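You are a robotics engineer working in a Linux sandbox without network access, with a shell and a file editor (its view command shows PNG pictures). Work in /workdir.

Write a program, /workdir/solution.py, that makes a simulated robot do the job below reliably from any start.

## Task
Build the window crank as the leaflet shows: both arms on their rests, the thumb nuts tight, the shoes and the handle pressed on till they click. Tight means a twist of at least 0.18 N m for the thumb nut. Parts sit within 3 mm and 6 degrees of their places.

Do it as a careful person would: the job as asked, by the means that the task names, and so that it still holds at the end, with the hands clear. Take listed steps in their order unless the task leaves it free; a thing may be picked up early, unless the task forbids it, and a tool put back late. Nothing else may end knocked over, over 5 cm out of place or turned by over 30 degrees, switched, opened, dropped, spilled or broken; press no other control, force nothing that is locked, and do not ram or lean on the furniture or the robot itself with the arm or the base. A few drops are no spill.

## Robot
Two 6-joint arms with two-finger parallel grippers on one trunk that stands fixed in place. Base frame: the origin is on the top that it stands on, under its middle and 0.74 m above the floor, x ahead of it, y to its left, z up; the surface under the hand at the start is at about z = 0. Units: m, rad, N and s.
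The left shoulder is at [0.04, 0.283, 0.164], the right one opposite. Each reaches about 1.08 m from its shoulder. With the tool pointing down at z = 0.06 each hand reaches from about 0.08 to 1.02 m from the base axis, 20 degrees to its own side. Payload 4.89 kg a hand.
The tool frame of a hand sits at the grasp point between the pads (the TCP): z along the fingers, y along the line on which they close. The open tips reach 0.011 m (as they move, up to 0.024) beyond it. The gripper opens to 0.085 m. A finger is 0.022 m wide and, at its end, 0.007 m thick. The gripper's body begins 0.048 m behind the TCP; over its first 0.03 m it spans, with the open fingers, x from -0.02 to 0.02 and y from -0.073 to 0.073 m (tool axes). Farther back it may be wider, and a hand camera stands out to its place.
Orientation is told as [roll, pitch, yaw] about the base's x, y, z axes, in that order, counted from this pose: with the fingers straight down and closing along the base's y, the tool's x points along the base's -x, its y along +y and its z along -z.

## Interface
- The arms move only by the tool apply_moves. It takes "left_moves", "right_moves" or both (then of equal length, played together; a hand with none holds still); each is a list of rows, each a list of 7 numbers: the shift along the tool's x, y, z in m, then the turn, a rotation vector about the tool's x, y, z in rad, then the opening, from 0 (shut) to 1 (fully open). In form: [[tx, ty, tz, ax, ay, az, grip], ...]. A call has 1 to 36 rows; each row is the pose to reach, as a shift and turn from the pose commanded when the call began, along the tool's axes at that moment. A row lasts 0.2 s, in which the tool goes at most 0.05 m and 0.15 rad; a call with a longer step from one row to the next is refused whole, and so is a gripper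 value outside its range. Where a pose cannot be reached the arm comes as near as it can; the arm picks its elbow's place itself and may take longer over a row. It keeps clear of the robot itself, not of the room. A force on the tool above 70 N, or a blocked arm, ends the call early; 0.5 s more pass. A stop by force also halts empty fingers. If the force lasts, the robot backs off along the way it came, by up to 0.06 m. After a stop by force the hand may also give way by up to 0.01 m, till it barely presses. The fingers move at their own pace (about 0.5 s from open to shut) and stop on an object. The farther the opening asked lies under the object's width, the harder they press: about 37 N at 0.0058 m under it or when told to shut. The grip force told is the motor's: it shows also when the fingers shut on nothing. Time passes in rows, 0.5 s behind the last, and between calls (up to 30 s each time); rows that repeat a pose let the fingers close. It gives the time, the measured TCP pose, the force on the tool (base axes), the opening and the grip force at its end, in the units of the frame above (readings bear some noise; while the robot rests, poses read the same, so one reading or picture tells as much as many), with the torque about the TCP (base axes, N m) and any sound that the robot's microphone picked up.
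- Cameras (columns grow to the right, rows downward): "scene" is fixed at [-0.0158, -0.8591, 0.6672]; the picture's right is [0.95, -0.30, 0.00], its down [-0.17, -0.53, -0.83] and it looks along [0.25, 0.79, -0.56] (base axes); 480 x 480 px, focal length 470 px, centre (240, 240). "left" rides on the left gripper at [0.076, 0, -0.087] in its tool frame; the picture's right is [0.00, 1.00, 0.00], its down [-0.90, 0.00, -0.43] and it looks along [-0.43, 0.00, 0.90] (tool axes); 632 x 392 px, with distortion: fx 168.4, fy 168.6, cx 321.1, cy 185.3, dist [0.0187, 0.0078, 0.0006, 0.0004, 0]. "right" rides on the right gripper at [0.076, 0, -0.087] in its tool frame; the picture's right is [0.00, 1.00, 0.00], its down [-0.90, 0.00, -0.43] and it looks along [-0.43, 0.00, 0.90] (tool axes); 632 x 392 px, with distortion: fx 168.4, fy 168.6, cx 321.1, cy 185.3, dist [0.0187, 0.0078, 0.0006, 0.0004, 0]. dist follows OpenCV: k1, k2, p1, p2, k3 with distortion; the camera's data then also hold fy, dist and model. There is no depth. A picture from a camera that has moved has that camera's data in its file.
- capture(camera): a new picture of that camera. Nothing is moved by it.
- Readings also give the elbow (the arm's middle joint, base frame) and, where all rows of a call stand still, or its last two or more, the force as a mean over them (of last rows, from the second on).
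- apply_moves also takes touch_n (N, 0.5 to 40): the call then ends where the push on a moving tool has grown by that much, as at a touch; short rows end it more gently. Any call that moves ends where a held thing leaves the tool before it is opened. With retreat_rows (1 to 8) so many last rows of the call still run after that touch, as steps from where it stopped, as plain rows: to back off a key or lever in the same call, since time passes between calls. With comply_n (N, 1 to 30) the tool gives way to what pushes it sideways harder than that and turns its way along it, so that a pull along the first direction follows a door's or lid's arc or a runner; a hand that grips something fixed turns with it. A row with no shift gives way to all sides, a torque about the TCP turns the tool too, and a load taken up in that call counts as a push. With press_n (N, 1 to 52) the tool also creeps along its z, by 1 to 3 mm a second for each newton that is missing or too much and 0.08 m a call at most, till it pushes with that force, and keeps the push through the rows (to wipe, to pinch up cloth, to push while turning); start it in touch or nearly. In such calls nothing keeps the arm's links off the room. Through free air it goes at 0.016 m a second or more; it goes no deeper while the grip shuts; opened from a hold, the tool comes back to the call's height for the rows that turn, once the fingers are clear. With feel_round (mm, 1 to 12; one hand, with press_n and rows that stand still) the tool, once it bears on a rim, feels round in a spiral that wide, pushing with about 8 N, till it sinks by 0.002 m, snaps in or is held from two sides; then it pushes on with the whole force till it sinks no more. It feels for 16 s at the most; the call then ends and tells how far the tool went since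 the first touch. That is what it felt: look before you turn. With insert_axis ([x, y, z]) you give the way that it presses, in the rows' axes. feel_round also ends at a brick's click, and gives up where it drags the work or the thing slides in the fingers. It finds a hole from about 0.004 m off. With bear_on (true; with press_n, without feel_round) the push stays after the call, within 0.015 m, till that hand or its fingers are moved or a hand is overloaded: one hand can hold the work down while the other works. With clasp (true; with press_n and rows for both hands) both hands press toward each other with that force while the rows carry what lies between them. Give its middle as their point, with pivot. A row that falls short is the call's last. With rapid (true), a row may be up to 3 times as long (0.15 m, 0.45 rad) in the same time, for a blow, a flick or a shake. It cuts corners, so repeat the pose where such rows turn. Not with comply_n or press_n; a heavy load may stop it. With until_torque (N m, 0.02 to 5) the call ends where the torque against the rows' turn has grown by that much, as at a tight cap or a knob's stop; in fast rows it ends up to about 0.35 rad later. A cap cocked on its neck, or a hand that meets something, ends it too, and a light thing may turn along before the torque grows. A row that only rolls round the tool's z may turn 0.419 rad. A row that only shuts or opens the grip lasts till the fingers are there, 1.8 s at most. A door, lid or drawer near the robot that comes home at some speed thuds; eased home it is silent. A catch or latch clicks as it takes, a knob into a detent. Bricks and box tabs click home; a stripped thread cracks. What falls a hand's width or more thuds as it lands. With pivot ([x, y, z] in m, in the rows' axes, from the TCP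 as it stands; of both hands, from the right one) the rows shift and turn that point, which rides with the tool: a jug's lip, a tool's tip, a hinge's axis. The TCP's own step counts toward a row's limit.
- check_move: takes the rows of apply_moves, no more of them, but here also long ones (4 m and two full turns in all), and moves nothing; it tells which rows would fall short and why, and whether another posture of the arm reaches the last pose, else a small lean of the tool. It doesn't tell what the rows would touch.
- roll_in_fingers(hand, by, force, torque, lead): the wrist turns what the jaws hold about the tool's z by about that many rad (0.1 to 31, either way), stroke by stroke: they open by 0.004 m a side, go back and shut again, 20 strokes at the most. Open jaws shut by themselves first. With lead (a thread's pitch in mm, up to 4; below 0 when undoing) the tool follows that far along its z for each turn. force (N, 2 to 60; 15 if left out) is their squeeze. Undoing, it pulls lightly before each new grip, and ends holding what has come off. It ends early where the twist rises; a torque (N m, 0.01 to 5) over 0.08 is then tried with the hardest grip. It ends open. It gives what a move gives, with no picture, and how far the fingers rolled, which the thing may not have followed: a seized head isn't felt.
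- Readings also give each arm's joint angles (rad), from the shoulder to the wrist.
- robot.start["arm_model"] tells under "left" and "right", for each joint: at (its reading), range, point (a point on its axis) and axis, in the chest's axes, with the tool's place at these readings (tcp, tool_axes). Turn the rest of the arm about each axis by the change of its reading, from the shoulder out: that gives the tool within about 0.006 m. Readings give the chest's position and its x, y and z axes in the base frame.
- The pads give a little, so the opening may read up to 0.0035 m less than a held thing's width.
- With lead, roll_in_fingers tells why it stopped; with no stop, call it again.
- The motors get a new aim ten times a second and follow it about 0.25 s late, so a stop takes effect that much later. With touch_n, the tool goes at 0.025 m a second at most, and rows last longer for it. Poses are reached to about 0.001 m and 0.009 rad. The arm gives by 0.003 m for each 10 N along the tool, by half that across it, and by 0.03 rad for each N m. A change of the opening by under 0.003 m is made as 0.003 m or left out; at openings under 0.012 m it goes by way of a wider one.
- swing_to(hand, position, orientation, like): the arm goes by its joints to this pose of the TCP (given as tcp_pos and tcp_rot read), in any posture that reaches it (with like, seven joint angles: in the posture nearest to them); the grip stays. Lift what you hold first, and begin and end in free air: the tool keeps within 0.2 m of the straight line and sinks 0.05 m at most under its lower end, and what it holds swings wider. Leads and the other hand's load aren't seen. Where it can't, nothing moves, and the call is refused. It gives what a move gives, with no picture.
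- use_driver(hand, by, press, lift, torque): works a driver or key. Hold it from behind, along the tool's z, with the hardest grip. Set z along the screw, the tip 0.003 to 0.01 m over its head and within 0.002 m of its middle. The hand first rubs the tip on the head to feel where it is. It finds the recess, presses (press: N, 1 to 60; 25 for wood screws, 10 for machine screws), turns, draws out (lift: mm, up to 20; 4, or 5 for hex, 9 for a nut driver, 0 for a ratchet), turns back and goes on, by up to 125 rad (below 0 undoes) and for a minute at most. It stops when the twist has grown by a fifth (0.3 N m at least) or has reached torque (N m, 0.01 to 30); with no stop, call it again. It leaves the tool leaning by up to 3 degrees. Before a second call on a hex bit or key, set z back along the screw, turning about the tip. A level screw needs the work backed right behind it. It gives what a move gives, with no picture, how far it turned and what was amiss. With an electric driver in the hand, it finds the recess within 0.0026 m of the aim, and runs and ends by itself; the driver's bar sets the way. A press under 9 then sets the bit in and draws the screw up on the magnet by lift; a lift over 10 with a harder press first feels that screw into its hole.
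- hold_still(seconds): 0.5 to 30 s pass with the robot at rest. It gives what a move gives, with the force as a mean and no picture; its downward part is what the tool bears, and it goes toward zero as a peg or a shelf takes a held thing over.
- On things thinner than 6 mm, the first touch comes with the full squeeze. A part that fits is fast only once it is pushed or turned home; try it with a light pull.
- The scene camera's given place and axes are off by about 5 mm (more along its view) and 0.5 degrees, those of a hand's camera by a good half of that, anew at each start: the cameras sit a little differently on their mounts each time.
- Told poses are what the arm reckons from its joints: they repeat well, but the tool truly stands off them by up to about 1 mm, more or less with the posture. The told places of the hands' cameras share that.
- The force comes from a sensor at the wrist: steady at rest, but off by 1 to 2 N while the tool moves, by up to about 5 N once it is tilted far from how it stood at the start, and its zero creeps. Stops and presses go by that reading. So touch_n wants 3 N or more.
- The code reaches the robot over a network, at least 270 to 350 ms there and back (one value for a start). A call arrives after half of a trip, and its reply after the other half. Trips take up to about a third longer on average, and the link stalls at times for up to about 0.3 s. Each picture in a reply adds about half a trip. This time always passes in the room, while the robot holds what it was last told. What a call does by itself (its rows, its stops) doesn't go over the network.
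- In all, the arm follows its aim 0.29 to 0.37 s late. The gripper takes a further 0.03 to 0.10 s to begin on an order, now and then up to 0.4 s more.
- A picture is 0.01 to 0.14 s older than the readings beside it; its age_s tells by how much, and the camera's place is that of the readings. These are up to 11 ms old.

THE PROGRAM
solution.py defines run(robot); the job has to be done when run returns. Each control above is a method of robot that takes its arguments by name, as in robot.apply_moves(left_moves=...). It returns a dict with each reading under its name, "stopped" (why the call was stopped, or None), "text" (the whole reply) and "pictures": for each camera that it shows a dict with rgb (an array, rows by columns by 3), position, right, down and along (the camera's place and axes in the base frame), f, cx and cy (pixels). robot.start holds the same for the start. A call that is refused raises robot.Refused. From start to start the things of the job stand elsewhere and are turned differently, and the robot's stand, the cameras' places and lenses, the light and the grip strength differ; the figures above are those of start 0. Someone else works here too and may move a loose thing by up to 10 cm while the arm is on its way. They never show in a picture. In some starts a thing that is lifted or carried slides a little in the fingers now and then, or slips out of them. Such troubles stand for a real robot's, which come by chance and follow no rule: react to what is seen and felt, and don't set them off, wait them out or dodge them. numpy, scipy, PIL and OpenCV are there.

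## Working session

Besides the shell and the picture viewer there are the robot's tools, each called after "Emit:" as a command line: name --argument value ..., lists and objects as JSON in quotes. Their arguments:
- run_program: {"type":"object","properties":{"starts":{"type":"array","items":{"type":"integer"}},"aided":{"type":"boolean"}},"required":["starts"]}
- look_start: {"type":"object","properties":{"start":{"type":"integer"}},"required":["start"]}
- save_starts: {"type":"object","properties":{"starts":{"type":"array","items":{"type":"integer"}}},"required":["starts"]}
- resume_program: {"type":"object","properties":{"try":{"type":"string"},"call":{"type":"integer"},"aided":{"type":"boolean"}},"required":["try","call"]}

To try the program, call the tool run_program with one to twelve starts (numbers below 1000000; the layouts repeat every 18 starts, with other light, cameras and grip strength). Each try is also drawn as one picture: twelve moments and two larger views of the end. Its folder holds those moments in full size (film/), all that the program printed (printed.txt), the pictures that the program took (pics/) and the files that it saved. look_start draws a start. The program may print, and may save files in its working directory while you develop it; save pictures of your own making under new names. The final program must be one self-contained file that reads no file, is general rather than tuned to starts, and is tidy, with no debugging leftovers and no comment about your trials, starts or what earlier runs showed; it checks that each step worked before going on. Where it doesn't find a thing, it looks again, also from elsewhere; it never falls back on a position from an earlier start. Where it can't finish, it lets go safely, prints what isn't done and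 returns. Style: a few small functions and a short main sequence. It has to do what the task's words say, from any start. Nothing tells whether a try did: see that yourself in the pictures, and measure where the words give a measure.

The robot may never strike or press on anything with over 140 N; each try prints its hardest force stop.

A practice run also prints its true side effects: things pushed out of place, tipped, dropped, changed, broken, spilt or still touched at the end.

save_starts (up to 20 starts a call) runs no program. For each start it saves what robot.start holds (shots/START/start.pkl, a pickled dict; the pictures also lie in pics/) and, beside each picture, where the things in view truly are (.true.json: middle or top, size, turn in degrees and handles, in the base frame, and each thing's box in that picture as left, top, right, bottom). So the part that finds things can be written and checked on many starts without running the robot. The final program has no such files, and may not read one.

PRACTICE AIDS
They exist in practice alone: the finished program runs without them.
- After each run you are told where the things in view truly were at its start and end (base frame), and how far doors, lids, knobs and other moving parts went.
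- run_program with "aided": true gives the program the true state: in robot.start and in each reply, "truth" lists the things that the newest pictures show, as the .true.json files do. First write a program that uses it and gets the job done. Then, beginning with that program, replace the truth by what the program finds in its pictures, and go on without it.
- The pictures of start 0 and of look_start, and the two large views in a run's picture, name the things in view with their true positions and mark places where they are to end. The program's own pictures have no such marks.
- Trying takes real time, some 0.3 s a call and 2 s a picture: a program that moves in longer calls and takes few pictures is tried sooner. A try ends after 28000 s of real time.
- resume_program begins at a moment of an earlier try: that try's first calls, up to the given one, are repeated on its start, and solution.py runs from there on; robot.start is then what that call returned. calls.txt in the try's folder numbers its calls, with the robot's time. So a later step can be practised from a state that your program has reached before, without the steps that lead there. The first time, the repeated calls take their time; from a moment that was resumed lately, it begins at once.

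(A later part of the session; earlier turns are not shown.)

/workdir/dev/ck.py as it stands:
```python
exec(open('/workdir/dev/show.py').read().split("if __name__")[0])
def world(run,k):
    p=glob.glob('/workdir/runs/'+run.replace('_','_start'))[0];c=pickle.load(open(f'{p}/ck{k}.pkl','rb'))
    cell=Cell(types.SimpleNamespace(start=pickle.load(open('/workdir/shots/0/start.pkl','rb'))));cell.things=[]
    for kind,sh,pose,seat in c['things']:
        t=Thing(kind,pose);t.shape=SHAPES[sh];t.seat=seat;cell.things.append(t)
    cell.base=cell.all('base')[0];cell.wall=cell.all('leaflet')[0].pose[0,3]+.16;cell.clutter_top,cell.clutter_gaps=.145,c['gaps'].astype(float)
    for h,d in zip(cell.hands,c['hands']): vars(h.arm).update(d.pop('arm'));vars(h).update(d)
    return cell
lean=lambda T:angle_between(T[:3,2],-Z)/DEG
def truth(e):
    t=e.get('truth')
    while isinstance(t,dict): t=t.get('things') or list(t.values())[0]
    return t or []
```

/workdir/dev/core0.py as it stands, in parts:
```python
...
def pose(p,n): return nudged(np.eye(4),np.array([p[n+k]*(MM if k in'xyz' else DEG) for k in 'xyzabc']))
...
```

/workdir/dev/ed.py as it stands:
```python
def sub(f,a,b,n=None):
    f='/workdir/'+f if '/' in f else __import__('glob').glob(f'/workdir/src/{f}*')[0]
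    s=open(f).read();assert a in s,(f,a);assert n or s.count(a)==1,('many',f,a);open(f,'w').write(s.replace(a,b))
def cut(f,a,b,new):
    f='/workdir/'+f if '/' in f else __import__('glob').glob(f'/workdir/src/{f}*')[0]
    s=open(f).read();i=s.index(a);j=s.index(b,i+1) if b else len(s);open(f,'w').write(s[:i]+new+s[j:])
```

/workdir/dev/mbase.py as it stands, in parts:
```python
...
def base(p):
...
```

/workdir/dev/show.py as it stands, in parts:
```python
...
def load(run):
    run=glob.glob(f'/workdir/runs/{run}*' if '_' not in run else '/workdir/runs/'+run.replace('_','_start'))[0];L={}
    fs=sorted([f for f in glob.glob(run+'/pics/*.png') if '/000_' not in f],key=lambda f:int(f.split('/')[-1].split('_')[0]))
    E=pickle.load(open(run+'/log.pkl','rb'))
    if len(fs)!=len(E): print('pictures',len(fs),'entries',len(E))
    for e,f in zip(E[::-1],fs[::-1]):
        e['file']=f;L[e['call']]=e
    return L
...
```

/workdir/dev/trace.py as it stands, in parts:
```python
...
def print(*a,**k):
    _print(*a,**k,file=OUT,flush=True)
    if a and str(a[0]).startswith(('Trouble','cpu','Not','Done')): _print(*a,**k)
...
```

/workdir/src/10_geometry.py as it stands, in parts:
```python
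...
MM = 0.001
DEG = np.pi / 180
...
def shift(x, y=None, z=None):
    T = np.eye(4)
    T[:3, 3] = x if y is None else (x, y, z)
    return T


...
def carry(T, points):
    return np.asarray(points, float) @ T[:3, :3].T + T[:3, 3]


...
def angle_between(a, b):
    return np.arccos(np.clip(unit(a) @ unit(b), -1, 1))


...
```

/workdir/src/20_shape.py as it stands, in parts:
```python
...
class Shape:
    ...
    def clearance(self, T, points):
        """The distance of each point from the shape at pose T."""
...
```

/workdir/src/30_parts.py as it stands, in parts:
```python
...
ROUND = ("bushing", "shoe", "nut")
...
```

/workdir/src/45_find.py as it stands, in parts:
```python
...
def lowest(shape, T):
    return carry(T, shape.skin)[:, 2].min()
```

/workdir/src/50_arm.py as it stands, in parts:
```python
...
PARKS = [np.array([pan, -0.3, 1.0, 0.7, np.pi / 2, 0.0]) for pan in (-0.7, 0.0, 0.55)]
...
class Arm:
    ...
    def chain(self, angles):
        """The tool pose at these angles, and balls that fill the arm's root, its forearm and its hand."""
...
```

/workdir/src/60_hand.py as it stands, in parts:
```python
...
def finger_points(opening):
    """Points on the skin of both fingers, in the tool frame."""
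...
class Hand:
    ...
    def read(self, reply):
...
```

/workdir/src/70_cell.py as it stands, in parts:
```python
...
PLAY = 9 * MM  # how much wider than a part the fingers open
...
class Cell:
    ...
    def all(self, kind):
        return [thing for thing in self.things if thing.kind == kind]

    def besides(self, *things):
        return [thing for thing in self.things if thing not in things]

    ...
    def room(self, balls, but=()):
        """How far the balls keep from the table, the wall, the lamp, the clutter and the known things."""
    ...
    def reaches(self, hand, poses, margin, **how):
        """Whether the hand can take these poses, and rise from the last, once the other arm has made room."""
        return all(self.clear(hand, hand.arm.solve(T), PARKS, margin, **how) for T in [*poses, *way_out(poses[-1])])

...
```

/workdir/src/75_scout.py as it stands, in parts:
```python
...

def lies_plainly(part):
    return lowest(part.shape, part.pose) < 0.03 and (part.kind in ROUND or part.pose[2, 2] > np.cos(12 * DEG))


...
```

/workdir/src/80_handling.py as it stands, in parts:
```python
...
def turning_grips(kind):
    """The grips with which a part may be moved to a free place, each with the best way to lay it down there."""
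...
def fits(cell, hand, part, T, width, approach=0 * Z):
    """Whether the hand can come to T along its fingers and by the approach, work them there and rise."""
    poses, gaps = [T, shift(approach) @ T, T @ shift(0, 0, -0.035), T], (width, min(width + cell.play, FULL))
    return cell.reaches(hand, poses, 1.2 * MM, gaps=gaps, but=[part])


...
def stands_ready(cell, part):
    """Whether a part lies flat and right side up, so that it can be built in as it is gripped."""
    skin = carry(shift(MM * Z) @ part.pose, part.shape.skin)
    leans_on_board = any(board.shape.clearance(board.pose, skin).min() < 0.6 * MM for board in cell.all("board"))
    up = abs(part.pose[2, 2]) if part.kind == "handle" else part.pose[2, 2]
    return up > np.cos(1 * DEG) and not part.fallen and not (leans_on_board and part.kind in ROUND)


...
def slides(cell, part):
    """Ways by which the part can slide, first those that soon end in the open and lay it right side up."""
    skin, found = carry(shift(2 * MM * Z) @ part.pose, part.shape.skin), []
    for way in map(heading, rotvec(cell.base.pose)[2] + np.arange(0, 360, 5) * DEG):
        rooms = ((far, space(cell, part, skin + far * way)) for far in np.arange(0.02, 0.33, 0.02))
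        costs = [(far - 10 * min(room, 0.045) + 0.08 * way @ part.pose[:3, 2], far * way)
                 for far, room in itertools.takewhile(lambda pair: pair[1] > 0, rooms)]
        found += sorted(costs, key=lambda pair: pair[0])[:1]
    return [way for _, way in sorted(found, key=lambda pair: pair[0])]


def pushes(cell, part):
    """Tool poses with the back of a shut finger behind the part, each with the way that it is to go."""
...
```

View /tmp/a.png

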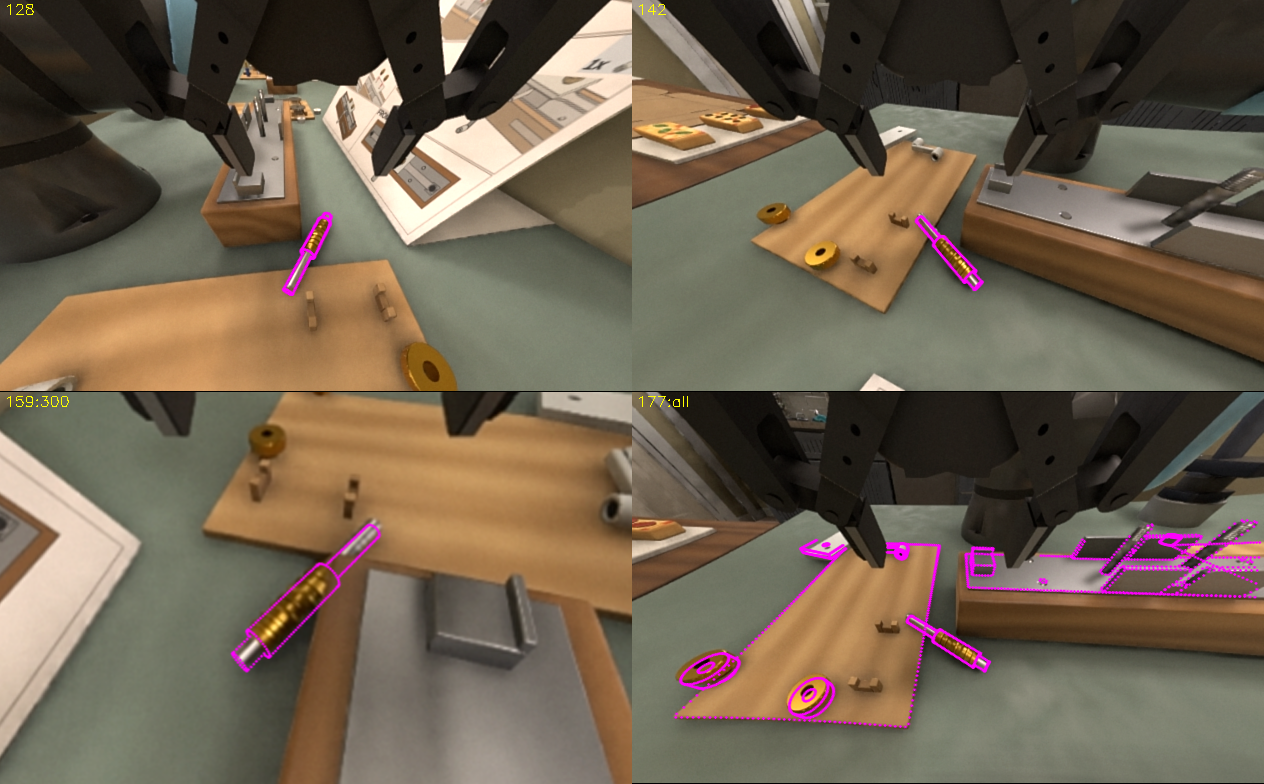

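```bash
cd /workdir && cat dev/core.py | head -20; cat src/45_find.py src/47_stray.py
```

```text
import os,gc,glob,pickle,sys,time,types
for f in sorted(glob.glob('/workdir/src/*.py')): exec(compile(open(f).read(),f,'exec'))
NAMES={'crank operator base':'base','gear parts board':'gear board','worm parts board':'worm board','worm shaft':'worm','gear arm':'arm','gear cover':'cover','crank handle':'handle','slide shoe':'shoe','thumb nut':'nut','bushing':'bushing','leaflet':'leaflet'}
def data(s,cal=True):
    gc.collect()
    d=pickle.load(open(glob.glob(f'/workdir/runs/00[78]_start{s}/data.pkl')[0],'rb'))
    H={k:types.SimpleNamespace(side=k,mount=MOUNT.copy(),arm=Arm(d['start'],k),table_hue=None) for k in('left','right')}
    for e in d['log']:
        h=H[e['side']];h.opening=e['opening']
        if h.table_hue is None: h.table_hue=table_hue(e['pic']['rgb'])
        B=[]
        for g,q in zip(H.values(),e['angles']): B+=g.arm.chain(q)[1:3 if g is h else 4]
        e['v']=View(e['pic'],h,np.concatenate(B)+[0,0,0,.012])
    d['H']=H;d['get']=lambda k:[t for t in d['truth'] if NAMES.get(t['name'])==k]
    d['views']=lambda tag,side=None:[e['v'] for e in d['log'] if e['tag']==tag and side in(None,e['side'])]
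    b=d['get']('base')[0];d['B']=shift(*b['centre'][:2],0)@turn(b['yaw']*DEG*Z)
    if cal:
        for k,h in H.items(): h.base=fit(SHAPES['base'],d['B'],d['views']('cal',k),(5,5,.5,.1,.1,2),(6,4,3,2,1.5,1.5),calibrate=True)
    return d
def draw(v,items,P,w,h,z,gain=None):
# ---------------------------------------------------------------- finding things

PITCH = 2 * MM
GROUND = np.stack(np.meshgrid(np.arange(-0.04, 0.66, PITCH), np.arange(-1, 1, PITCH), 0, indexing="ij"), -1)[:, :, 0]
# The height of each kind's origin as it usually lies, and the height of the outline that it shows from above.
HEIGHTS = {"base": (0, 64), "leaflet": (0, 5), "board": (0, 9), "worm": (25, 25), "arm": (21, 25), "cover": (7, 25),
           "handle": (18, 18), "bushing": (12, 13), "shoe": (12, 12), "nut": (15, 15)}
# The heights on which each kind can lie level.
RESTS = collections.defaultdict(lambda: (0, 9), worm=(0, 9, 17.2), arm=(0, 9, 21))
# The ways in which each kind can lie there: either side up, and the handle also propped on its socket or its knob.
LIES = collections.defaultdict(lambda: [np.eye(4), turn(np.pi * X)],
                               worm=[np.eye(4)], arm=[np.eye(4)], cover=[np.eye(4)])
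LIES["handle"] += [turn(17.5 * DEG * Y) @ turn(-90 * DEG * X), turn(-23.5 * DEG * Y) @ turn(90 * DEG * X)]
# The turns that are tried for the large things; the leaflet faces the robot.
YAWS = {"base": range(0, 180, 3), "board": range(0, 180, 3), "leaflet": range(-111, -68, 3)}
LEAFLET_FOOT = Shape("grey").box((-210, 210), (0, 24), (0, 1)).made_of("any").box((-215, 215), (24, 50), (0, 1))


@functools.cache
def stencils(kind):
    """Filters, one per material, that answer to the kind's top view, for each way that it may lie;
    also their stride on the ground grid and their radius."""
    shape = LEAFLET_FOOT if kind == "leaflet" else SHAPES[kind]
    middle = (shape.skin.min(0) + shape.skin.max(0)) / 2 * [1, 1, 0]
    stride = 1 if kind in STOCK else 3
    radius = int(np.linalg.norm((shape.skin - middle)[:, :2], axis=1).max() / PITCH / stride) + 7
    steps = np.arange(-radius, radius + 1) * PITCH * stride
    points = np.stack(np.meshgrid(steps, steps, -1, indexing="ij"), -1).reshape(-1, 3)
    found = []
    for lie in np.array(LIES[kind][:4 if kind == "handle" else 1]) @ shift(-middle):
        labels, filters = np.full(len(points), "", object), {}
        for solid, hidden in zip(shape.solids, shape.hides(lie, points, 1e3 * Z, 0)):
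            labels[hidden] = solid.material
        for material in set(labels) - {"", "any"}:
            inside = (labels == material).reshape(len(steps), -1)
            gaps = cv2.distanceTransform((~inside).astype(np.uint8), cv2.DIST_L2, 5)
            around = (gaps > 1.5 / stride) & (gaps < 1.5 + 4 / stride) & (labels != "any").reshape(gaps.shape)
            filters[material] = (inside / inside.sum() - around / around.sum()).astype(np.float32)
        for yaw in YAWS.get(kind, [0] if kind in ROUND else range(0, 360, 6)):
            spin = cv2.getRotationMatrix2D((radius, radius), yaw, 1)
            turned = {m: cv2.warpAffine(f, spin, f.shape) / len(filters) for m, f in filters.items()}
            found.append((turn(yaw * DEG * Z) @ lie, turned))
    return found, stride, steps[-1]


def window(centre, radius):
    return tuple(slice(max(0, int((c - radius - low) / PITCH)), max(1, int((c + radius - low) / PITCH)))
                 for c, low in zip(centre[:2], GROUND[0, 0]))


def top_view(view, points, known, margin=3 * MM):
    """The materials that the view shows at a grid of points, and where it shows them rather than the known things."""
    rays = points.reshape(-1, 3) - view.eye
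    seen = view.among(()).sees(view.eye + rays)
    for thing in known:
        seen[seen] = ~view.hidden_by(thing.shape, thing.pose, view.eye - rays[seen] * view.eye[2] / rays[0, 2], margin)
    seen, pixels = seen.reshape(points.shape[:2]), view.project(points)
    maps = {name: np.where(seen, sample(image, pixels), np.float32(0.3)) for name, image in view.materials.items()}
    return maps, seen


def sighting(kind, view, known, centre, radius, open_ground):
    """The pose within radius of centre at which the view looks most like the kind, after its score from 0 to 1."""
    origin, face = np.array(HEIGHTS[kind]) * MM
    lies, stride, rim = stencils(kind)
    points, allowed = (grid[window(centre, radius + rim)][::stride, ::stride] for grid in (GROUND, open_ground))
    points = points + face * Z
    if min(points.shape) == 0:
        return 0, None
    maps, _ = top_view(view, points, [thing for thing in known if "board" not in thing.kind])
    allowed = allowed & (np.linalg.norm((points - centre)[..., :2], axis=2) < radius)
    best = 0, None
    for lie, filters in lies:
        scores = allowed * sum(cv2.filter2D(maps[m] - 0.3, -1, f, borderType=cv2.BORDER_CONSTANT)
                               for m, f in filters.items())
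        if scores.max() > best[0]:
            best = scores.max(), shift(points.reshape(-1, 3)[scores.argmax()] + (origin - face) * Z) @ lie
    return best


def meeting_point(views, points):
    """The point nearest to the rays from each view's eye through its point."""
    squares = [np.eye(3) - np.outer(*[unit(point - view.eye)] * 2) for view, point in zip(views, points)]
    pull = sum(S @ p for S, p in zip(squares, points))
    return np.linalg.solve(sum(squares) + 1e-3 * np.eye(3), pull + 1e-3 * points[0])


def refined(shape, poses, views, tilt):
    """The best of the poses after fitting, each free to tilt by about so many degrees."""
    for reaches, kept in (((5,), 30), ((3,), 8), ((3, 2, 1.5, 1.5), 1)):
        poses = [fit(shape, T, views, (4, 4, 4, tilt, tilt, 15), reaches) for T in poses]
        poses = sorted(poses, key=lambda T: -evidence(shape, T, views))[:kept]
    return poses[0]


def resting(kind, poses):
    """The poses, set down on each of the heights on which the kind can lie."""
    return [shift(0, 0, rest * MM - lowest(SHAPES[kind], T)) @ T for T in poses for rest in RESTS[kind]]


def measure(kind, views, sighted):
    """The full pose of a part from close views and the poses at which they sighted it. A part is taken to lie
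    level, on the table or on its board, unless the views speak clearly for a lean."""
    shape, middle = SHAPES[kind], middle_of(kind)
    centre = shift(meeting_point(views, [carry(T, middle) for T in sighted]))
    spins = [0] if kind in ROUND else [np.arctan2(T[1, 0], T[0, 0]) + a for T in sighted for a in (0, np.pi)]
    levels = [[centre @ turn(spin * Z) @ lie @ shift(-middle) for spin in spins] for lie in LIES[kind]]
    levels = resting(kind, [refined(shape, resting(kind, poses), views, 0.01) for poses in levels])
    levels = [fit(shape, T, views, (3, 3, 0.3, 0.01, 0.01, 5)) for T in levels]
    level = max(levels, key=lambda T: evidence(shape, T, views))
    rest = min(resting(kind, [level]), key=lambda T: distance(T, level))
    tilts = (25, 55, 90, 125, 155) if kind in ROUND else (10, 22)
    turns = [turn(tilt * DEG * heading(a)) for tilt in tilts for a in np.arange(0, 360, 30) * DEG]
    lies = [np.eye(4)] if kind in ROUND else [shift(-carry(T, middle)) @ T for T in (level, sighted[0])]
    leaning = refined(shape, resting(kind, [centre @ R @ lie for R in turns for lie in lies]), views, 15)
    gain = (evidence(shape, leaning, views) - evidence(shape, level, views)) / max(len(support(shape, level, views)), 1)
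    if gain > 0.09 and (kind not in ROUND or abs(leaning[2, 2]) < np.cos(7 * DEG)):
        return leaning
    return max(level, rest, key=lambda T: T[2, 3])


def lowest(shape, T):
    return carry(T, shape.skin)[:, 2].min()


# ---------------------------------------------------------------- finding a part that has fallen and may lie anyhow

def on_table(view, points):
    """Where the rays from the view's eye through the points meet the table."""
    eye = view.eye.astype(points.dtype)
    return eye[:2] - (points - eye)[..., :2] * (eye[2] / np.minimum(points[..., 2:] - eye[2], -0.01))


def new_edges(view, known):
    """For each pixel, how clearly it lies on an edge that no known thing has."""
    strength = np.linalg.norm(view.slopes, axis=2)
    ridges = cv2.morphologyEx(strength, cv2.MORPH_TOPHAT, np.ones((5, 5))) ** 2
    edges = ridges / (ridges + (0.6 * view.faint) ** 2)
    for thing in known:
        points = view.among(other for other in known if other is not thing).edges(thing.shape, thing.pose, 1.5)[0]
        for pixel in view.project(points).round().astype(int).tolist():
            cv2.circle(edges, pixel, 2, 0, -1)
    return edges


def traces(view, materials, known, grid):
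    """How much the view shows of each material, and of edges to them, that no known thing accounts for: as layers
    over a grid of points on the table."""
    patches = [cv2.morphologyEx(view.materials[material], cv2.MORPH_OPEN, np.ones((3, 3))) for material in materials]
    edges = new_edges(view, known) * cv2.dilate(sum(patches), np.ones((5, 5)))
    layers = sample(np.dstack([*(patch - 0.4 for patch in patches), edges]).astype(np.float32), view.project(grid))
    for thing in known:
        covered = thing.shape.hides(thing.pose, grid.reshape(-1, 3), view.eye, 2 * MM)
        for solid, hidden in zip(thing.shape.solids, covered):
            if solid.material in materials:
                layers[hidden.reshape(grid.shape[:2]), materials.index(solid.material)] = 0
    return layers * top_view(view, grid, [thing for thing in known if thing.kind == "leaflet"], 8 * MM)[1][..., None]


class Spoor:
    """Scores many poses of a part at once, by how much of what is new in the views they account for."""

    def __init__(self, kind, views, known, centre, radius, open_ground, dice):
        shape, self.kind, self.views, self.known = SHAPES[kind], kind, views, known
        materials = sorted({solid.material for solid in shape.solids})
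        areas = np.cumsum([np.sort(solid.half)[1:].prod() for solid in shape.solids])
        solids = [shape.solids[k] for k in np.searchsorted(areas, np.linspace(0.01, 0.99, 40) * areas[-1])]
        inside = [carry(solid.place, solid.half * dice.uniform(-0.8, 0.8, 3)) for solid in solids]
        on_edges = shape.points[np.linspace(0, len(shape.points) - 1, 60).astype(int)]
        self.points = np.r_[inside, on_edges] - middle_of(kind)
        self.layers = [materials.index(solid.material) for solid in solids] + [len(materials)] * 60
        areas = [window(on_table(view, centre), 1.5 * (radius + shape.size) + 0.04) for view in views]
        self.corners = [GROUND[area][0, 0, :2].astype(np.float32) for area in areas]
        self.maps = self.sharp = [traces(view, materials, known, GROUND[area]) * open_ground[area][..., None]
                                  for view, area in zip(views, areas)]

    def blur(self, width):
        self.maps = [cv2.GaussianBlur(layers, (0, 0), width / PITCH) for layers in self.sharp]

    def __call__(self, turns, middles):
        points = (self.points @ turns.as_matrix().transpose(0, 2, 1) + middles[:, None]).astype(np.float32)
        found = sum(sample(layers, (on_table(view, points) - corner)[..., ::-1] / PITCH)
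                    for view, corner, layers in zip(self.views, self.corners, self.maps))
        sunk = np.maximum(-points[..., 2].min(1), 0)
        return 2.5 * found[:, range(100), self.layers].mean(1) / len(self.views) - 20 * sunk

    def best(self, poses, leeway):
        """The best of the poses once fitted to the edges, after its score. None may lie within a known thing."""
        shape, middle, views = SHAPES[self.kind], middle_of(self.kind), [view.among(self.known) for view in self.views]
        for reaches, kept in (((4,), 15), ((3, 2, 1.5), 1)):
            poses = np.array([fit(shape, T, views, leeway, reaches) for T in poses])
            scores = self(Rotation.from_matrix(poses[:, :3, :3]), poses[:, :3, :3] @ middle + poses[:, :3, 3])
            for k, T in enumerate(poses):
                found, inside = support(shape, T, views), carry(T, self.points[:40] + middle) + MM * Z
                scores[k] += 2 * found.sum() / max(len(found), 0.4 * len(views) * len(shape.points))
                scores[k] -= sum(np.mean(thing.shape.clearance(thing.pose, inside) == 0) for thing in self.known)
            poses = poses[np.argsort(-scores)[:kept]]
        return scores.max(), poses[0]


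def climb(spoor, centre, radius, dice):
    """The best turns and middles near centre: they start by chance and climb while the blur goes out of the views."""
    turns = Rotation.from_quat(dice.normal(size=(12000, 4)))
    low, high = np.maximum(centre - radius, [-1, -1, 0]), np.minimum(centre + radius, [1, 1, 0.14])
    middles = dice.uniform(low, high, (len(turns), 3))
    levers = 1.5 * np.sqrt(spoor.points.var(0).sum() - spoor.points.var(0))
    for blur, rounds, kept in ((8 * MM, 4, 3000), (4 * MM, 20, 800), (2 * MM, 50, 250), (1 * MM, 60, 60)):
        spoor.blur(blur)
        scores = spoor(turns, middles)
        for _ in range(rounds):
            strides = blur * np.exp(dice.normal(-0.5, 0.8, (2, len(scores), 1)))
            spins, slides = strides * dice.normal(size=(2, len(scores), 3))
            gains = np.maximum(spoor(turns * Rotation.from_rotvec(spins / levers), middles + slides) - scores, 0)
            taken = gains[:, None] > 0
            turns = turns * Rotation.from_rotvec(taken * spins / levers)
            middles, scores = middles + taken * slides, scores + gains
        best = np.argsort(-scores)[:kept]
        turns, middles = turns[best], middles[best]
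    return turns, middles


def right_side(kind, T, views):
    """The pose with the worm's z axis upward, or with that side of a flat part up which the views show."""
    if kind == "worm":
        return frame(T[:3, 3], Z - T[2, 1] * T[:3, 1], np.cross(T[:3, 1], Z))
    if kind in TELLS:
        marks, flip = TELLS[kind]
        return max((T, T @ flip), key=lambda T: sum((view.edges(marks, T, 1.5)[3] - 0.3).sum() for view in views))
    return T


def stray_pose(kind, views, known, centre, radius, open_ground, dice):
    """The pose within radius of centre, at any tilt and height, at which the views look most like the kind,
    after its score."""
    spoor = Spoor(kind, views, known, centre, radius, open_ground, dice)
    turns, middles = climb(spoor, centre, radius, dice)
    poses = [shift(place) @ turn(vector) @ shift(-middle_of(kind)) for vector, place in zip(turns.as_rotvec(), middles)]
    if kind in TELLS:
        poses = [T if T[2, 2] > 0 else T @ TELLS[kind][1] for T in poses]
    else:
        poses += [T @ turn(np.pi * X) for T in poses[:20]]
    found = [spoor.best(poses, (2, 2, 2, 6, 6, 6))]
    if kind in ROUND:
        levels = [shift(place) @ lie for place in middles[:10] for lie in LIES[kind]]
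        found.append(spoor.best(levels, (3, 3, 3, 1, 1, 1)))
    score, T = max(found, key=lambda pair: pair[0])
    return score, right_side(kind, T, [view.among(known) for view in views])
```

```bash
cd /workdir && cat > /tmp/t3.py <<'E'
exec(open('/workdir/dev/ck.py').read())
import time
L=load('053_175');cell=world('053_175',1)
for h in cell.hands: h.angles=PARKS[1];h.pose=h.aim=h.arm.chain(PARKS[1])[0]
w=cell.all('worm')[0]
for c in (118,142):
    w.pose=[T for k,T in L[c]['fits'] if k=='worm'][-1];print(c,w.pose[:3,3]*1e3,w.pose[:3,1],w.pose[:3,2])
    for cell.berth,cell.play in ((.038,PLAY),(.014,.004)):
        n=[0,0,0]
        for g in turning_grips('worm'):
            T=w.pose@g.tool
            if abs(T[2,1])<.42 and T[2,2]<-.45 and carry(T,finger_points(g.width))[:,2].min()>MM:
                n[0]+=1;n[1]+=any(fits(cell,h,w,T,g.width) for h in cell.hands)
                gaps=np.concatenate([finger_points(g.width),finger_points(g.width+cell.play)]);n[2]+=cell.room(np.pad(carry(T,gaps),((0,0),(0,1))),[w])>1.2*MM
        print('grips',n)
    S=slides(cell,w);print('slides',len(S),[np.round(s[:2]*1e3) for s in S[:10]])
    P=list(itertools.islice(pushes(cell,w),600));print('pushes',len(P),sum(cell.reaches(cell.hands[1],[T],MM,gaps=[0.0]) for T,_ in P))
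print(cell.base.pose[:3,3],[(t.kind,t.pose[:3,3]) for t in cell.all('leaflet')+cell.all('board')])
E
./py /tmp/t3.py
```

```text
118 [ 348.9 -523.     8.2] [ 0.5  0.8 -0.1] [0.  0.1 1. ]
grips [372, 2, np.int64(2)]
grips [372, 4, np.int64(4)]
slides 43 [array([50., 63.]), array([41., 44.]), array([47., 88.]), array([44., 67.]), array([45., 40.]), array([ 47., 110.]), array([48., 36.]), array([13., 38.]), array([51., 32.]), array([ 9., 39.])]
pushes 600 351
142 [ 348.9 -522.3    8.8] [0.5 0.8 0. ] [-0. -0.  1.]
grips [358, 0, np.int64(0)]
grips [358, 0, np.int64(0)]
slides 0 []
pushes 0 0
[ 0.3 -0.3  0. ] [('leaflet', array([ 0.4, -0.3,  0. ])), ('board', array([ 0.3, -0. , -0. ])), ('board', array([ 0.3, -0.6, -0. ]))]
```

```bash
cd /workdir && awk '/^handle$/{f=1} f' runs/053_start177/trace.txt | grep -v "plan handle [0-9]*s None\|sits\|refit base\|   hunt" | cut -c1-190 | head -90
```

```text
handle
 #1274 inspect handle True [ 192.2 -359.6   18.4] tilt0 4s ERR[-0.   0.  -0.6] t90/0
  plan handle 0s left cost0.7 lean0/0 goal[ 155.5 -153.7   10. ] tilt0
  #1280 refit handle d[ 1.6  0.9 -0.4] r[ 0.  -0.   0.2] s0.49 ERR[ 1.6  0.8 -0.9] t90/0
  #1284 refit handle held d[-0.7  0.5  0. ] r[ 0.   0.1 -1.4] s0.33 ERR[0.6 0.3 1. ] t89/0
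  #1285 picked o18.8
 #1297 inspect handle True [ 156.7 -152.5    9.5] tilt0 5s ERR[ 1.2  0.6 -0.5] t90/0
  plan handle 0s right cost-0.0 lean0/0 goal[272.  -83.6  79.1] tilt0
  #1303 refit handle d[-0.7 -0.7 -0.1] r[0.  0.  0.1] s0.70 ERR[ 0.5 -0.  -0.7] t90/0
  #1307 refit handle held d[0.2 0.3 0. ] r[-0.2  0.  -1. ] s0.50 ERR[-0.7  0.5  0.7] t90/0
  #1308 picked o6.8
  #1311 INJECTED drop at row 10
Trouble: the handle slipped out of the fingers
 #1335 HUNT handle True b[  18.1 -113.    17.4] 23s ERR[-0.3  0.1 -0.2] t17/90
  plan handle 0s left cost3.1 lean34/45 goal[ 231.8 -128.7    9.5] tilt165
  #1341 refit handle d[ 0.8  1.1 -0.2] r[ 0.   0.  -0.2] s0.58 ERR[ 0.5  1.2 -0.4] t17/90
  #1345 refit handle held d[-0.  -0.4 -0. ] r[-0.2 -0.1 -0.1] s0.52 ERR[-0.8 -0.2  1.1] t17/89
  #1346 picked o18.8
 #1370 HUNT handle True b[  61.4 -119.7    9. ] 22s ERR[ 0.3  0.5 -1.5] t90/177
  plan handle 0s left cost1.5 lean3/0 goal[201.4 -98.    9.9] tilt180
  #1374 refit handle d[-0.5 -0.   0.3] r[-0.  -0.   0.1] s0.62 ERR[-0.2  0.5 -1.1] t90/177
  #1378 refit handle held d[ 0.4  0.6 -0. ] r[-0.  -0.5  0.1] s0.46 ERR[0.8 0.7 1. ] t90/178
  #1379 picked o18.8
 #1403 HUNT handle True b[  25.3 -142.6    8.9] 21s ERR[ 0.8  0.5 -1.6] t90/180
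  plan handle 0s left cost1.3 lean0/0 goal[201.4 -38.    9.9] tilt180
  #1407 refit handle d[-0.2  0.1  0.3] r[-0. -0.  0.] s0.63 ERR[ 0.6  0.6 -1.3] t90/180
  #1411 refit handle held d[-0.1  0.4 -0. ] r[ 0.  -0.5  0.6] s0.52 ERR[-0.5  0.5  1.1] t90/179
  #1412 picked o18.8
 #1436 HUNT handle True b[ -34.1 -127.1    9.2] 22s ERR[ 0.5  0.9 -1.5] t90/179
  plan handle 0s left cost1.3 lean1/0 goal[201.4 -98.    9.9] tilt180
  #1440 refit handle d[-0.1  0.3  0.2] r[-0.  -0.  -0.1] s0.63 ERR[ 0.3  1.2 -1.3] t90/179
  #1444 refit handle held d[-0.1  0.9 -0. ] r[ 0.1 -0.5  0.5] s0.51 ERR[0.7 0.2 1.1] t90/179
  #1445 picked o18.8
 #1469 HUNT handle True b[  24.7 -142.6    8.8] 21s ERR[ 0.7  0.1 -1.6] t90/179
  plan handle 0s left cost1.3 lean1/0 goal[201.4 -38.    9.9] tilt180
  #1473 refit handle d[-0.3  0.2  0.3] r[-0.  -0.   0.1] s0.66 ERR[ 0.5  0.2 -1.3] t90/179
  #1477 refit handle held d[ 0.1  0.7 -0. ] r[ 0.  -0.4  0.5] s0.49 ERR[0.2 1.1 1.1] t90/179
  #1478 picked o18.8
 #1502 HUNT handle True b[ -34.1 -127.5    9.1] 31s ERR[ 1.2  0.8 -1.6] t90/180
  plan handle 0s left cost1.3 lean0/0 goal[201.4 -98.    9.9] tilt180
  #1506 refit handle d[-0.2  0.2  0.3] r[-0. -0. -0.] s0.64 ERR[ 1.   0.9 -1.3] t90/180
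  #1510 refit handle held d[ 0.1  0.6 -0. ] r[-0.  -0.3  0.2] s0.52 ERR[0.1 0.5 1.1] t90/179
  #1511 picked o18.8
  #1514 INJECTED drop at row 6
Trouble: the handle slipped out of the fingers
 #1538 HUNT handle True b[  -8.9 -119.1    9.1] 36s ERR[ 0.5  0.9 -1.5] t90/179
  plan handle 0s left cost1.4 lean1/0 goal[ 201.4 -127.8    9.9] tilt180
  #1542 refit handle d[-0.1  0.  -0. ] r[-0.   0.   0.2] s0.65 ERR[ 0.4  0.8 -1.5] t90/179
  #1546 refit handle held d[ 0.3  0.1 -0. ] r[ 0.  -0.4  0.4] s0.47 ERR[ 1.4 -0.2  1.4] t90/179
  #1547 picked o18.8
 #1572 HUNT handle True b[  55.  -149.6    8.7] 36s ERR[ 0.5  0.3 -1.6] t90/179
  plan handle 0s left cost1.5 lean1/0 goal[201.4 -67.8   9.9] tilt180
  #1576 refit handle d[-0.4  0.1  0.3] r[-0. -0.  0.] s0.60 ERR[ 0.1  0.4 -1.4] t90/179
  #1580 refit handle held d[ 0.2  0.6 -0. ] r[-0.  -0.3  0.3] s0.55 ERR[0.7 0.8 1.2] t90/179
  #1581 picked o18.8
  #1584 INJECTED drop at row 5
Trouble: the handle slipped out of the fingers
 #1608 HUNT handle True b[ -36.  -117.1    9.3] 36s ERR[ 1.4  0.7 -1.4] t90/180
  plan handle 0s left cost1.4 lean0/0 goal[201.4 -97.7   9.9] tilt180
  #1612 refit handle d[-0.2  0.1  0.1] r[-0.   0.  -0.1] s0.62 ERR[ 1.2  0.9 -1.4] t90/180
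  #1616 refit handle held d[ 0.4  0.2 -0. ] r[ 0.1 -0.4 -0. ] s0.51 ERR[ 1.2 -0.1  1.2] t90/180
  #1617 picked o18.8
 #1641 HUNT handle True b[  25.6 -142.1    9. ] 35s ERR[ 1.1  0.9 -1.4] t90/179
  plan handle 0s left cost1.3 lean1/0 goal[171.4 -37.7   9.9] tilt180
  #1645 refit handle d[-0.2  0.1  0.2] r[-0.  -0.  -0.2] s0.68 ERR[ 0.8  1.  -1.2] t90/179
  #1649 refit handle held d[ 0.   0.4 -0. ] r[-0.1 -0.3 -0.1] s0.55 ERR[0.1 0.3 1. ] t90/179
  #1650 picked o18.8
 #1674 HUNT handle True b[ -40.7 -156.1    9.3] 34s ERR[ 0.5  0.4 -1.3] t90/180
  plan handle 0s left cost1.3 lean0/0 goal[201.4 -97.7   9.9] tilt180
  #1678 refit handle d[-0.6  0.3  0.2] r[-0. -0. -0.] s0.65 ERR[-0.1  0.6 -1. ] t90/180
  #1682 refit handle held d[ 0.3  0.5 -0. ] r[ 0.1 -0.3  0.2] s0.55 ERR[0.9 0.6 0.8] t90/179
  #1683 picked o18.8
 #1707 HUNT handle True b[  24.6 -142.2    9. ] 35s ERR[ 0.7  0.7 -1.4] t90/179
  plan handle 0s left cost1.3 lean1/0 goal[171.4 -37.7   9.9] tilt180
  #1711 refit handle d[-0.4  0.4  0.2] r[-0.  -0.  -0.1] s0.68 ERR[ 0.2  1.1 -1.2] t90/179
  #1715 refit handle held d[-0.4  0.1 -0. ] r[-0.1 -0.2  0.2] s0.53 ERR[-0.3  0.2  1.1] t90/180
  #1716 picked o18.8
 #1740 HUNT handle True b[ -41.4 -156.1    9.3] 34s ERR[ 0.3 -0.  -1.3] t90/179
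  plan handle 0s left cost1.3 lean1/0 goal[201.4 -97.7   9.9] tilt180
  #1744 refit handle d[-0.5  0.2  0.1] r[-0.  -0.   0.3] s0.62 ERR[ 0.   0.1 -1.2] t90/179
  #1748 refit handle held d[-0.1  0.9 -0. ] r[ 0.  -0.2  0.4] s0.53 ERR[0.2 0.8 1.1] t90/179
  #1749 picked o18.8
 #1773 HUNT handle True b[  24.4 -142.4    9. ] 32s ERR[ 0.4  0.9 -1.4] t90/180
  plan handle 0s left cost1.4 lean0/0 goal[171.4 -37.7   9.9] tilt180
  #1777 refit handle d[-0.1 -0.1  0.1] r[-0. -0.  0.] s0.67 ERR[ 0.3  0.8 -1.2] t90/179
  #1781 refit handle held d[ 0.3 -0.2 -0. ] r[-0.  -0.3  0.4] s0.50 ERR[ 0.1 -0.2  1.1] t90/179
  #1782 picked o18.8
Trouble: the handle could not be stood up
 #1811 HUNT handle True b[ -42.  -155.9    9.2] 35s ERR[ 0.6  0.6 -1.3] t90/179
  plan handle 0s left cost1.3 lean1/0 goal[201.4 -97.7   9.9] tilt180
```

View /workdir/runs/053_start177/film.png

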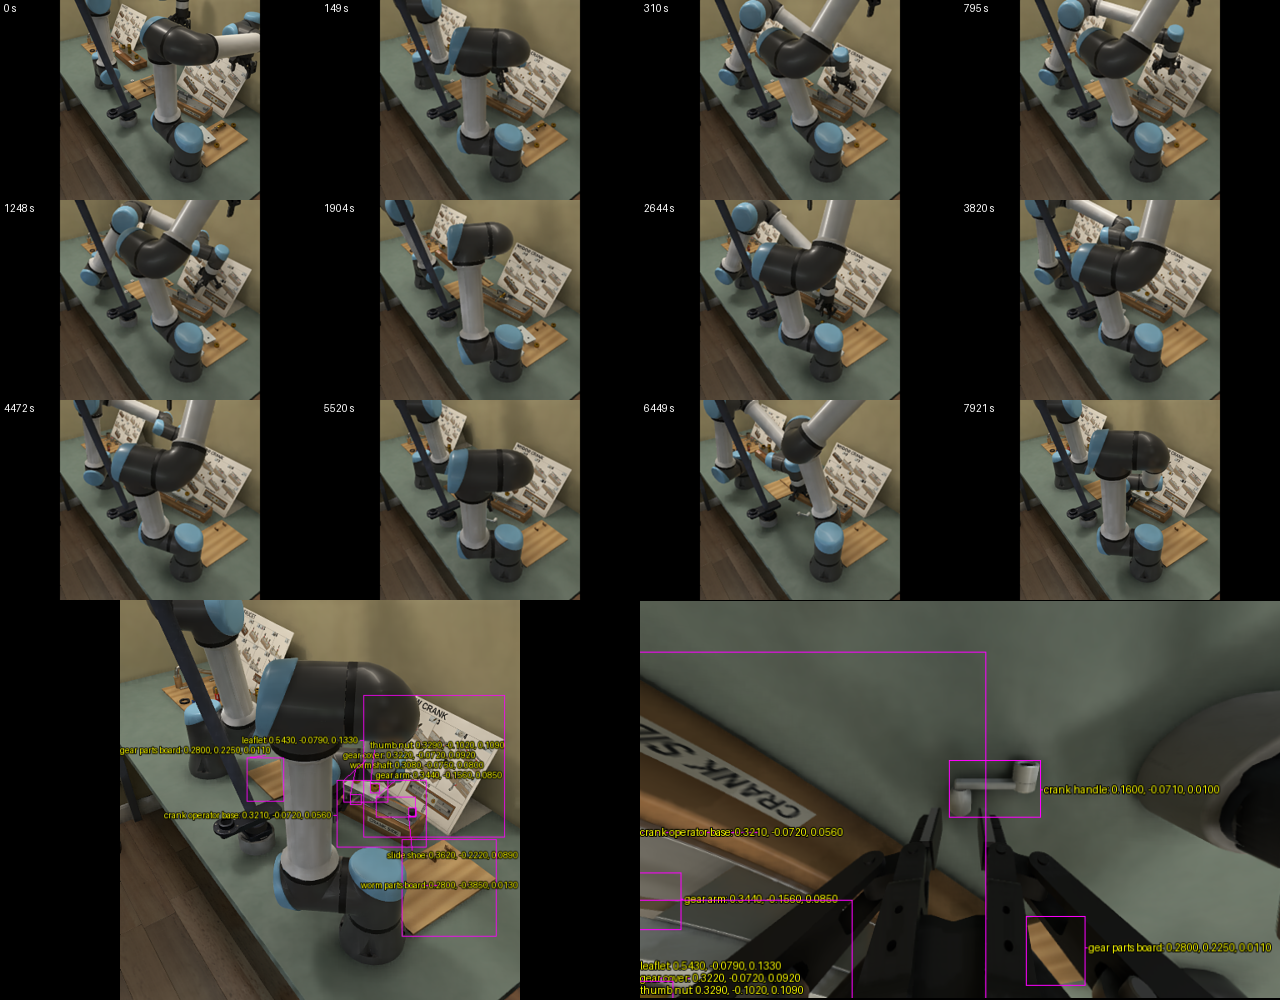

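```bash
cd /workdir && python3 - <<'E'
exec(open('dev/ed.py').read())
sub('75','''def lies_plainly(part):
    return lowest(part.shape, part.pose) < 0.03 and (part.kind in ROUND or part.pose[2, 2] > np.cos(12 * DEG))
''','''def tilt_of(part):
    """How far a part is from right side up. The handle may lie on either side."""
    tilt = angle_between(part.pose[:3, 2], Z)
    return min(tilt, np.pi - tilt) if part.kind == "handle" else tilt


def lies_plainly(part):
    return lowest(part.shape, part.pose) < 0.03 and (part.kind in ROUND or tilt_of(part) < 12 * DEG)
''')
sub('80','''    up = abs(part.pose[2, 2]) if part.kind == "handle" else part.pose[2, 2]
    return up > np.cos(1 * DEG) and not part.fallen and not (leans_on_board and part.kind in ROUND)
''','''    return tilt_of(part) < 1 * DEG and not part.fallen and not (leans_on_board and part.kind in ROUND)
''')
sub('80','''    skin, found = carry(shift(2 * MM * Z) @ part.pose, part.shape.skin), []
''','''    skin, found = carry(shift(2 * MM * Z) @ part.pose, part.shape.skin), []
    touching = np.min([thing.shape.clearance(thing.pose, skin) for thing in cell.besides(part)], axis=0) == 0
    skin = skin if touching.all() else skin[~touching]
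''')
E
cat src/10_geometry.py | sed -n 20,87p; ./py /tmp/t3.py; grep -n "== step" runs/053_start177/trace.txt runs/052_start171/trace.txt | grep "step 13\|step 1 \|step 6 \|step 4 "
```

```text
# ---------------------------------------------------------------- frames (4 x 4 matrices)

def unit(v):
    return np.asarray(v, float) / np.linalg.norm(v)


def shift(x, y=None, z=None):
    T = np.eye(4)
    T[:3, 3] = x if y is None else (x, y, z)
    return T


def turn(vector):
    T = np.eye(4)
    T[:3, :3] = cv2.Rodrigues(np.asarray(vector, float))[0]
    return T


def frame(origin, z, x):
    """The frame with this z axis whose x axis comes nearest to the given one."""
    z = unit(z)
    y = unit(np.cross(z, x))
    T = shift(origin)
    T[:3, :3] = np.array([np.cross(y, z), y, z]).T
    return T


def inv(T):
    return np.linalg.inv(T)


def carry(T, points):
    return np.asarray(points, float) @ T[:3, :3].T + T[:3, 3]


def rotvec(T):
    return Rotation.from_matrix(T[:3, :3]).as_rotvec()


def heading(angle):
    return np.array([np.cos(angle), np.sin(angle), 0.0])


def angle_between(a, b):
    return np.arccos(np.clip(unit(a) @ unit(b), -1, 1))


def square_to(v):
    return unit(np.cross(v, np.eye(3)[np.argmin(np.abs(v))]))


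def distance(A, B):
    return np.linalg.norm(A[:3, 3] - B[:3, 3])


def nudged(T, step):
    """T shifted by step[:3] and turned about its origin by step[3:], both in the outer frame."""
    out = turn(step[3:]) @ T
    out[:3, 3] = T[:3, 3] + step[:3]
    return out


def difference(T, start):
    return np.r_[T[:3, 3] - start[:3, 3], rotvec(T @ inv(start))]


118 [ 348.9 -523.     8.2] [ 0.5  0.8 -0.1] [0.  0.1 1. ]
grips [372, 2, np.int64(2)]
grips [372, 4, np.int64(4)]
slides 43 [array([50., 63.]), array([41., 44.]), array([47., 88.]), array([44., 67.]), array([45., 40.]), array([ 47., 110.]), array([48., 36.]), array([13., 38.]), array([51., 32.]), array([ 9., 39.])]
pushes 600 351
142 [ 348.9 -522.3    8.8] [0.5 0.8 0. ] [-0. -0.  1.]
grips [358, 0, np.int64(0)]
grips [358, 0, np.int64(0)]
slides 42 [array([50., 63.]), array([41., 44.]), array([47., 88.]), array([44., 67.]), array([45., 40.]), array([ 47., 110.]), array([48., 36.]), array([13., 38.]), array([51., 32.]), array([ 9., 39.])]
pushes 600 338
[ 0.3 -0.3  0. ] [('leaflet', array([ 0.4, -0.3,  0. ])), ('board', array([ 0.3, -0. , -0. ])), ('board', array([ 0.3, -0.6, -0. ]))]
runs/053_start177/trace.txt:6:== step 1 at call 71
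runs/053_start177/trace.txt:255:== step 4 at call 642
runs/053_start177/trace.txt:292:== step 6 at call 757
runs/053_start177/trace.txt:459:== step 13 at call 1268
runs/052_start171/trace.txt:9:== step 1 at call 82
runs/052_start171/trace.txt:45:== step 4 at call 176
runs/052_start171/trace.txt:70:== step 6 at call 234
runs/052_start171/trace.txt:191:== step 13 at call 562
```

```bash
cd /workdir && ./mk /workdir/runs/053_start175/ck1.pkl 2
```

```text
RESUME='/workdir/runs/053_start175/ck1.pkl'
STOP=2
```

Emit:
resume_program --try "053_start175" --call 87 --aided true

```text
start 175: the program ran to its end; ended at 466 s after 111 calls; force stops 0; side effects: none; picture: runs/056_start175/film.png
truly, at the start (base frame, m): crank operator base middle [0.297, -0.338, 0.056], turned -93.0 degrees; bushing middle [0.442, -0.062, 0.006], turned 48.0 degrees; gear arm middle [0.323, 0.02, 0.028], turned -180.0 degrees; bushing middle [0.383, -0.128, 0.006], turned -69.0 degrees; gear arm middle [0.323, -0.07, 0.028], turned -180.0 degrees; worm shaft middle [0.343, -0.597, 0.025], turned -94.0 degrees; gear cover middle [0.126, -0.737, 0.009], turned -15.0 degrees; slide shoe middle [0.121, -0.107, 0.007], turned -20.0 degrees; thumb nut middle [0.371, -0.739, 0.018], turned 6.0 degrees; slide shoe middle [0.134, 0.078, 0.009], turned 15.0 degrees; thumb nut middle [0.395, -0.641, 0.018], turned -144.0 degrees; crank handle middle [0.154, -0.636, 0.019], turned -25.0 degrees; leaflet middle [0.541, -0.338, 0.133], turned -89.0 degrees; worm parts board middle [0.265, -0.642, 0.013], turned -94.0 degrees; gear parts board middle [0.28, -0.025, 0.011], turned -90.0 degrees
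truly, at the end (base frame, m): crank operator base middle [0.297, -0.338, 0.056], turned -93.0 degrees; bushing middle [0.442, -0.062, 0.006], turned 48.0 degrees; gear arm middle [0.323, 0.02, 0.028], turned -180.0 degrees; bushing middle [0.383, -0.128, 0.006], turned -69.0 degrees; gear arm middle [0.323, -0.07, 0.028], turned -180.0 degrees; worm shaft middle [0.282, -0.338, 0.08], turned -93.0 degrees; gear cover middle [0.126, -0.737, 0.009], turned -15.0 degrees; thumb nut middle [0.371, -0.739, 0.018], turned 6.0 degrees; slide shoe middle [0.134, 0.078, 0.009], turned 15.0 degrees; thumb nut middle [0.395, -0.641, 0.018], turned -144.0 degrees; crank handle middle [0.154, -0.636, 0.019], turned -26.0 degrees; leaflet middle [0.541, -0.338, 0.133], turned -89.0 degrees; worm parts board middle [0.265, -0.642, 0.013], turned -94.0 degrees; gear parts board middle [0.28, -0.025, 0.011], turned -90.0 degrees
judge arm276 arm190 wor1 cov442/t4 sho215 nut388 sho321/t86 nut303 han311
cpu 66 calls 180
```

```bash
cd /workdir && echo 'INJECT=(1.0,25)' > /tmp/inj1.py && ./mk /workdir/runs/052_start171/ck13.pkl 99 /tmp/inj1.py
```

```text
STOP=99
INJECT=(1.0,25)
```

Emit:
resume_program --try "052_start171" --call 562 --aided true

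```text
start 171: the program ran to its end; ended at 1759 s after 85 calls; force stops 0; side effects: none; picture: runs/057_start171/film.png
truly, at the start (base frame, m): crank operator base middle [0.259, 0.044, 0.056], turned 137.0 degrees; bushing middle [0.18, 0.411, 0.015], turned 149.0 degrees; gear arm middle [0.315, 0.419, 0.028], turned -173.0 degrees; bushing middle [0.202, 0.349, 0.015], turned 96.0 degrees; gear arm middle [0.326, 0.33, 0.028], turned -173.0 degrees; worm shaft middle [0.355, -0.235, 0.025], turned -90.0 degrees; gear cover middle [0.255, -0.285, 0.018], turned -90.0 degrees; slide shoe middle [0.203, 0.277, 0.016], turned 157.0 degrees; thumb nut middle [0.191, -0.351, 0.018], turned 71.0 degrees; slide shoe middle [0.155, 0.311, 0.016], turned 132.0 degrees; thumb nut middle [0.217, -0.186, 0.012], turned -11.0 degrees; crank handle middle [0.169, -0.286, 0.019], turned -20.0 degrees; leaflet middle [0.542, 0.028, 0.133], turned -89.0 degrees; gear parts board middle [0.277, 0.369, 0.011], turned -83.0 degrees; faucet body middle [0.35, 0.69, 0.071], turned -90.0 degrees
truly, at the end (base frame, m): crank operator base middle [0.255, 0.044, 0.056], turned 137.0 degrees; gear arm middle [0.191, 0.104, 0.085], turned 138.0 degrees; gear arm middle [0.319, -0.017, 0.085], turned -45.0 degrees; worm shaft middle [0.265, 0.056, 0.08], turned -41.0 degrees; gear cover middle [0.255, 0.044, 0.092], turned -43.0 degrees; slide shoe middle [0.367, -0.065, 0.089], turned 144.0 degrees; thumb nut middle [0.232, 0.066, 0.109], turned 129.0 degrees; slide shoe middle [0.14, 0.15, 0.089], turned 48.0 degrees; thumb nut middle [0.278, 0.023, 0.109], turned -2.0 degrees; crank handle middle [0.308, 0.098, 0.053], turned 137.0 degrees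; leaflet middle [0.542, 0.028, 0.133], turned -89.0 degrees; gear parts board middle [0.277, 0.369, 0.011], turned -83.0 degrees; worm parts board middle [0.28, -0.285, 0.013], turned -90.0 degrees
Trouble: the handle slipped out of the fingers
judge arm1 arm1 wor1 cov0 sho3 nut1 sho1 nut0 han2
cpu 35 calls 647
```

Emit:
resume_program --try "052_start171" --call 562 --aided true

```text
start 171: the program ran to its end; ended at 1816 s after 111 calls; force stops 0; side effects: none; picture: runs/058_start171/film.png
truly, at the start (base frame, m): crank operator base middle [0.259, 0.044, 0.056], turned 137.0 degrees; bushing middle [0.18, 0.411, 0.015], turned 149.0 degrees; gear arm middle [0.315, 0.419, 0.028], turned -173.0 degrees; bushing middle [0.202, 0.349, 0.015], turned 96.0 degrees; gear arm middle [0.326, 0.33, 0.028], turned -173.0 degrees; worm shaft middle [0.355, -0.235, 0.025], turned -90.0 degrees; gear cover middle [0.255, -0.285, 0.018], turned -90.0 degrees; slide shoe middle [0.203, 0.277, 0.016], turned 157.0 degrees; thumb nut middle [0.191, -0.351, 0.018], turned 71.0 degrees; slide shoe middle [0.155, 0.311, 0.016], turned 132.0 degrees; thumb nut middle [0.217, -0.186, 0.012], turned -11.0 degrees; crank handle middle [0.169, -0.286, 0.019], turned -20.0 degrees; leaflet middle [0.542, 0.028, 0.133], turned -89.0 degrees; gear parts board middle [0.277, 0.369, 0.011], turned -83.0 degrees; faucet body middle [0.35, 0.69, 0.071], turned -90.0 degrees
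truly, at the end (base frame, m): crank operator base middle [0.257, 0.044, 0.056], turned 137.0 degrees; gear arm middle [0.193, 0.104, 0.085], turned 137.0 degrees; gear arm middle [0.321, -0.017, 0.085], turned -44.0 degrees; worm shaft middle [0.267, 0.055, 0.08], turned 6.0 degrees; gear cover middle [0.257, 0.044, 0.092], turned -44.0 degrees; slide shoe middle [0.37, -0.065, 0.089], turned 144.0 degrees; thumb nut middle [0.234, 0.066, 0.109], turned 129.0 degrees; slide shoe middle [0.143, 0.151, 0.089], turned 47.0 degrees; thumb nut middle [0.28, 0.022, 0.109], turned -2.0 degrees; crank handle middle [0.308, 0.098, 0.053], turned 137.0 degrees; leaflet middle [0.542, 0.028, 0.133], turned -89.0 degrees; gear parts board middle [0.277, 0.369, 0.011], turned -83.0 degrees; worm parts board middle [0.28, -0.285, 0.013], turned -90.0 degrees
Trouble: the handle slipped out of the fingers
judge arm1 arm1 wor0 cov0 sho3 nut1 sho1 nut1 han1
cpu 50 calls 673
```

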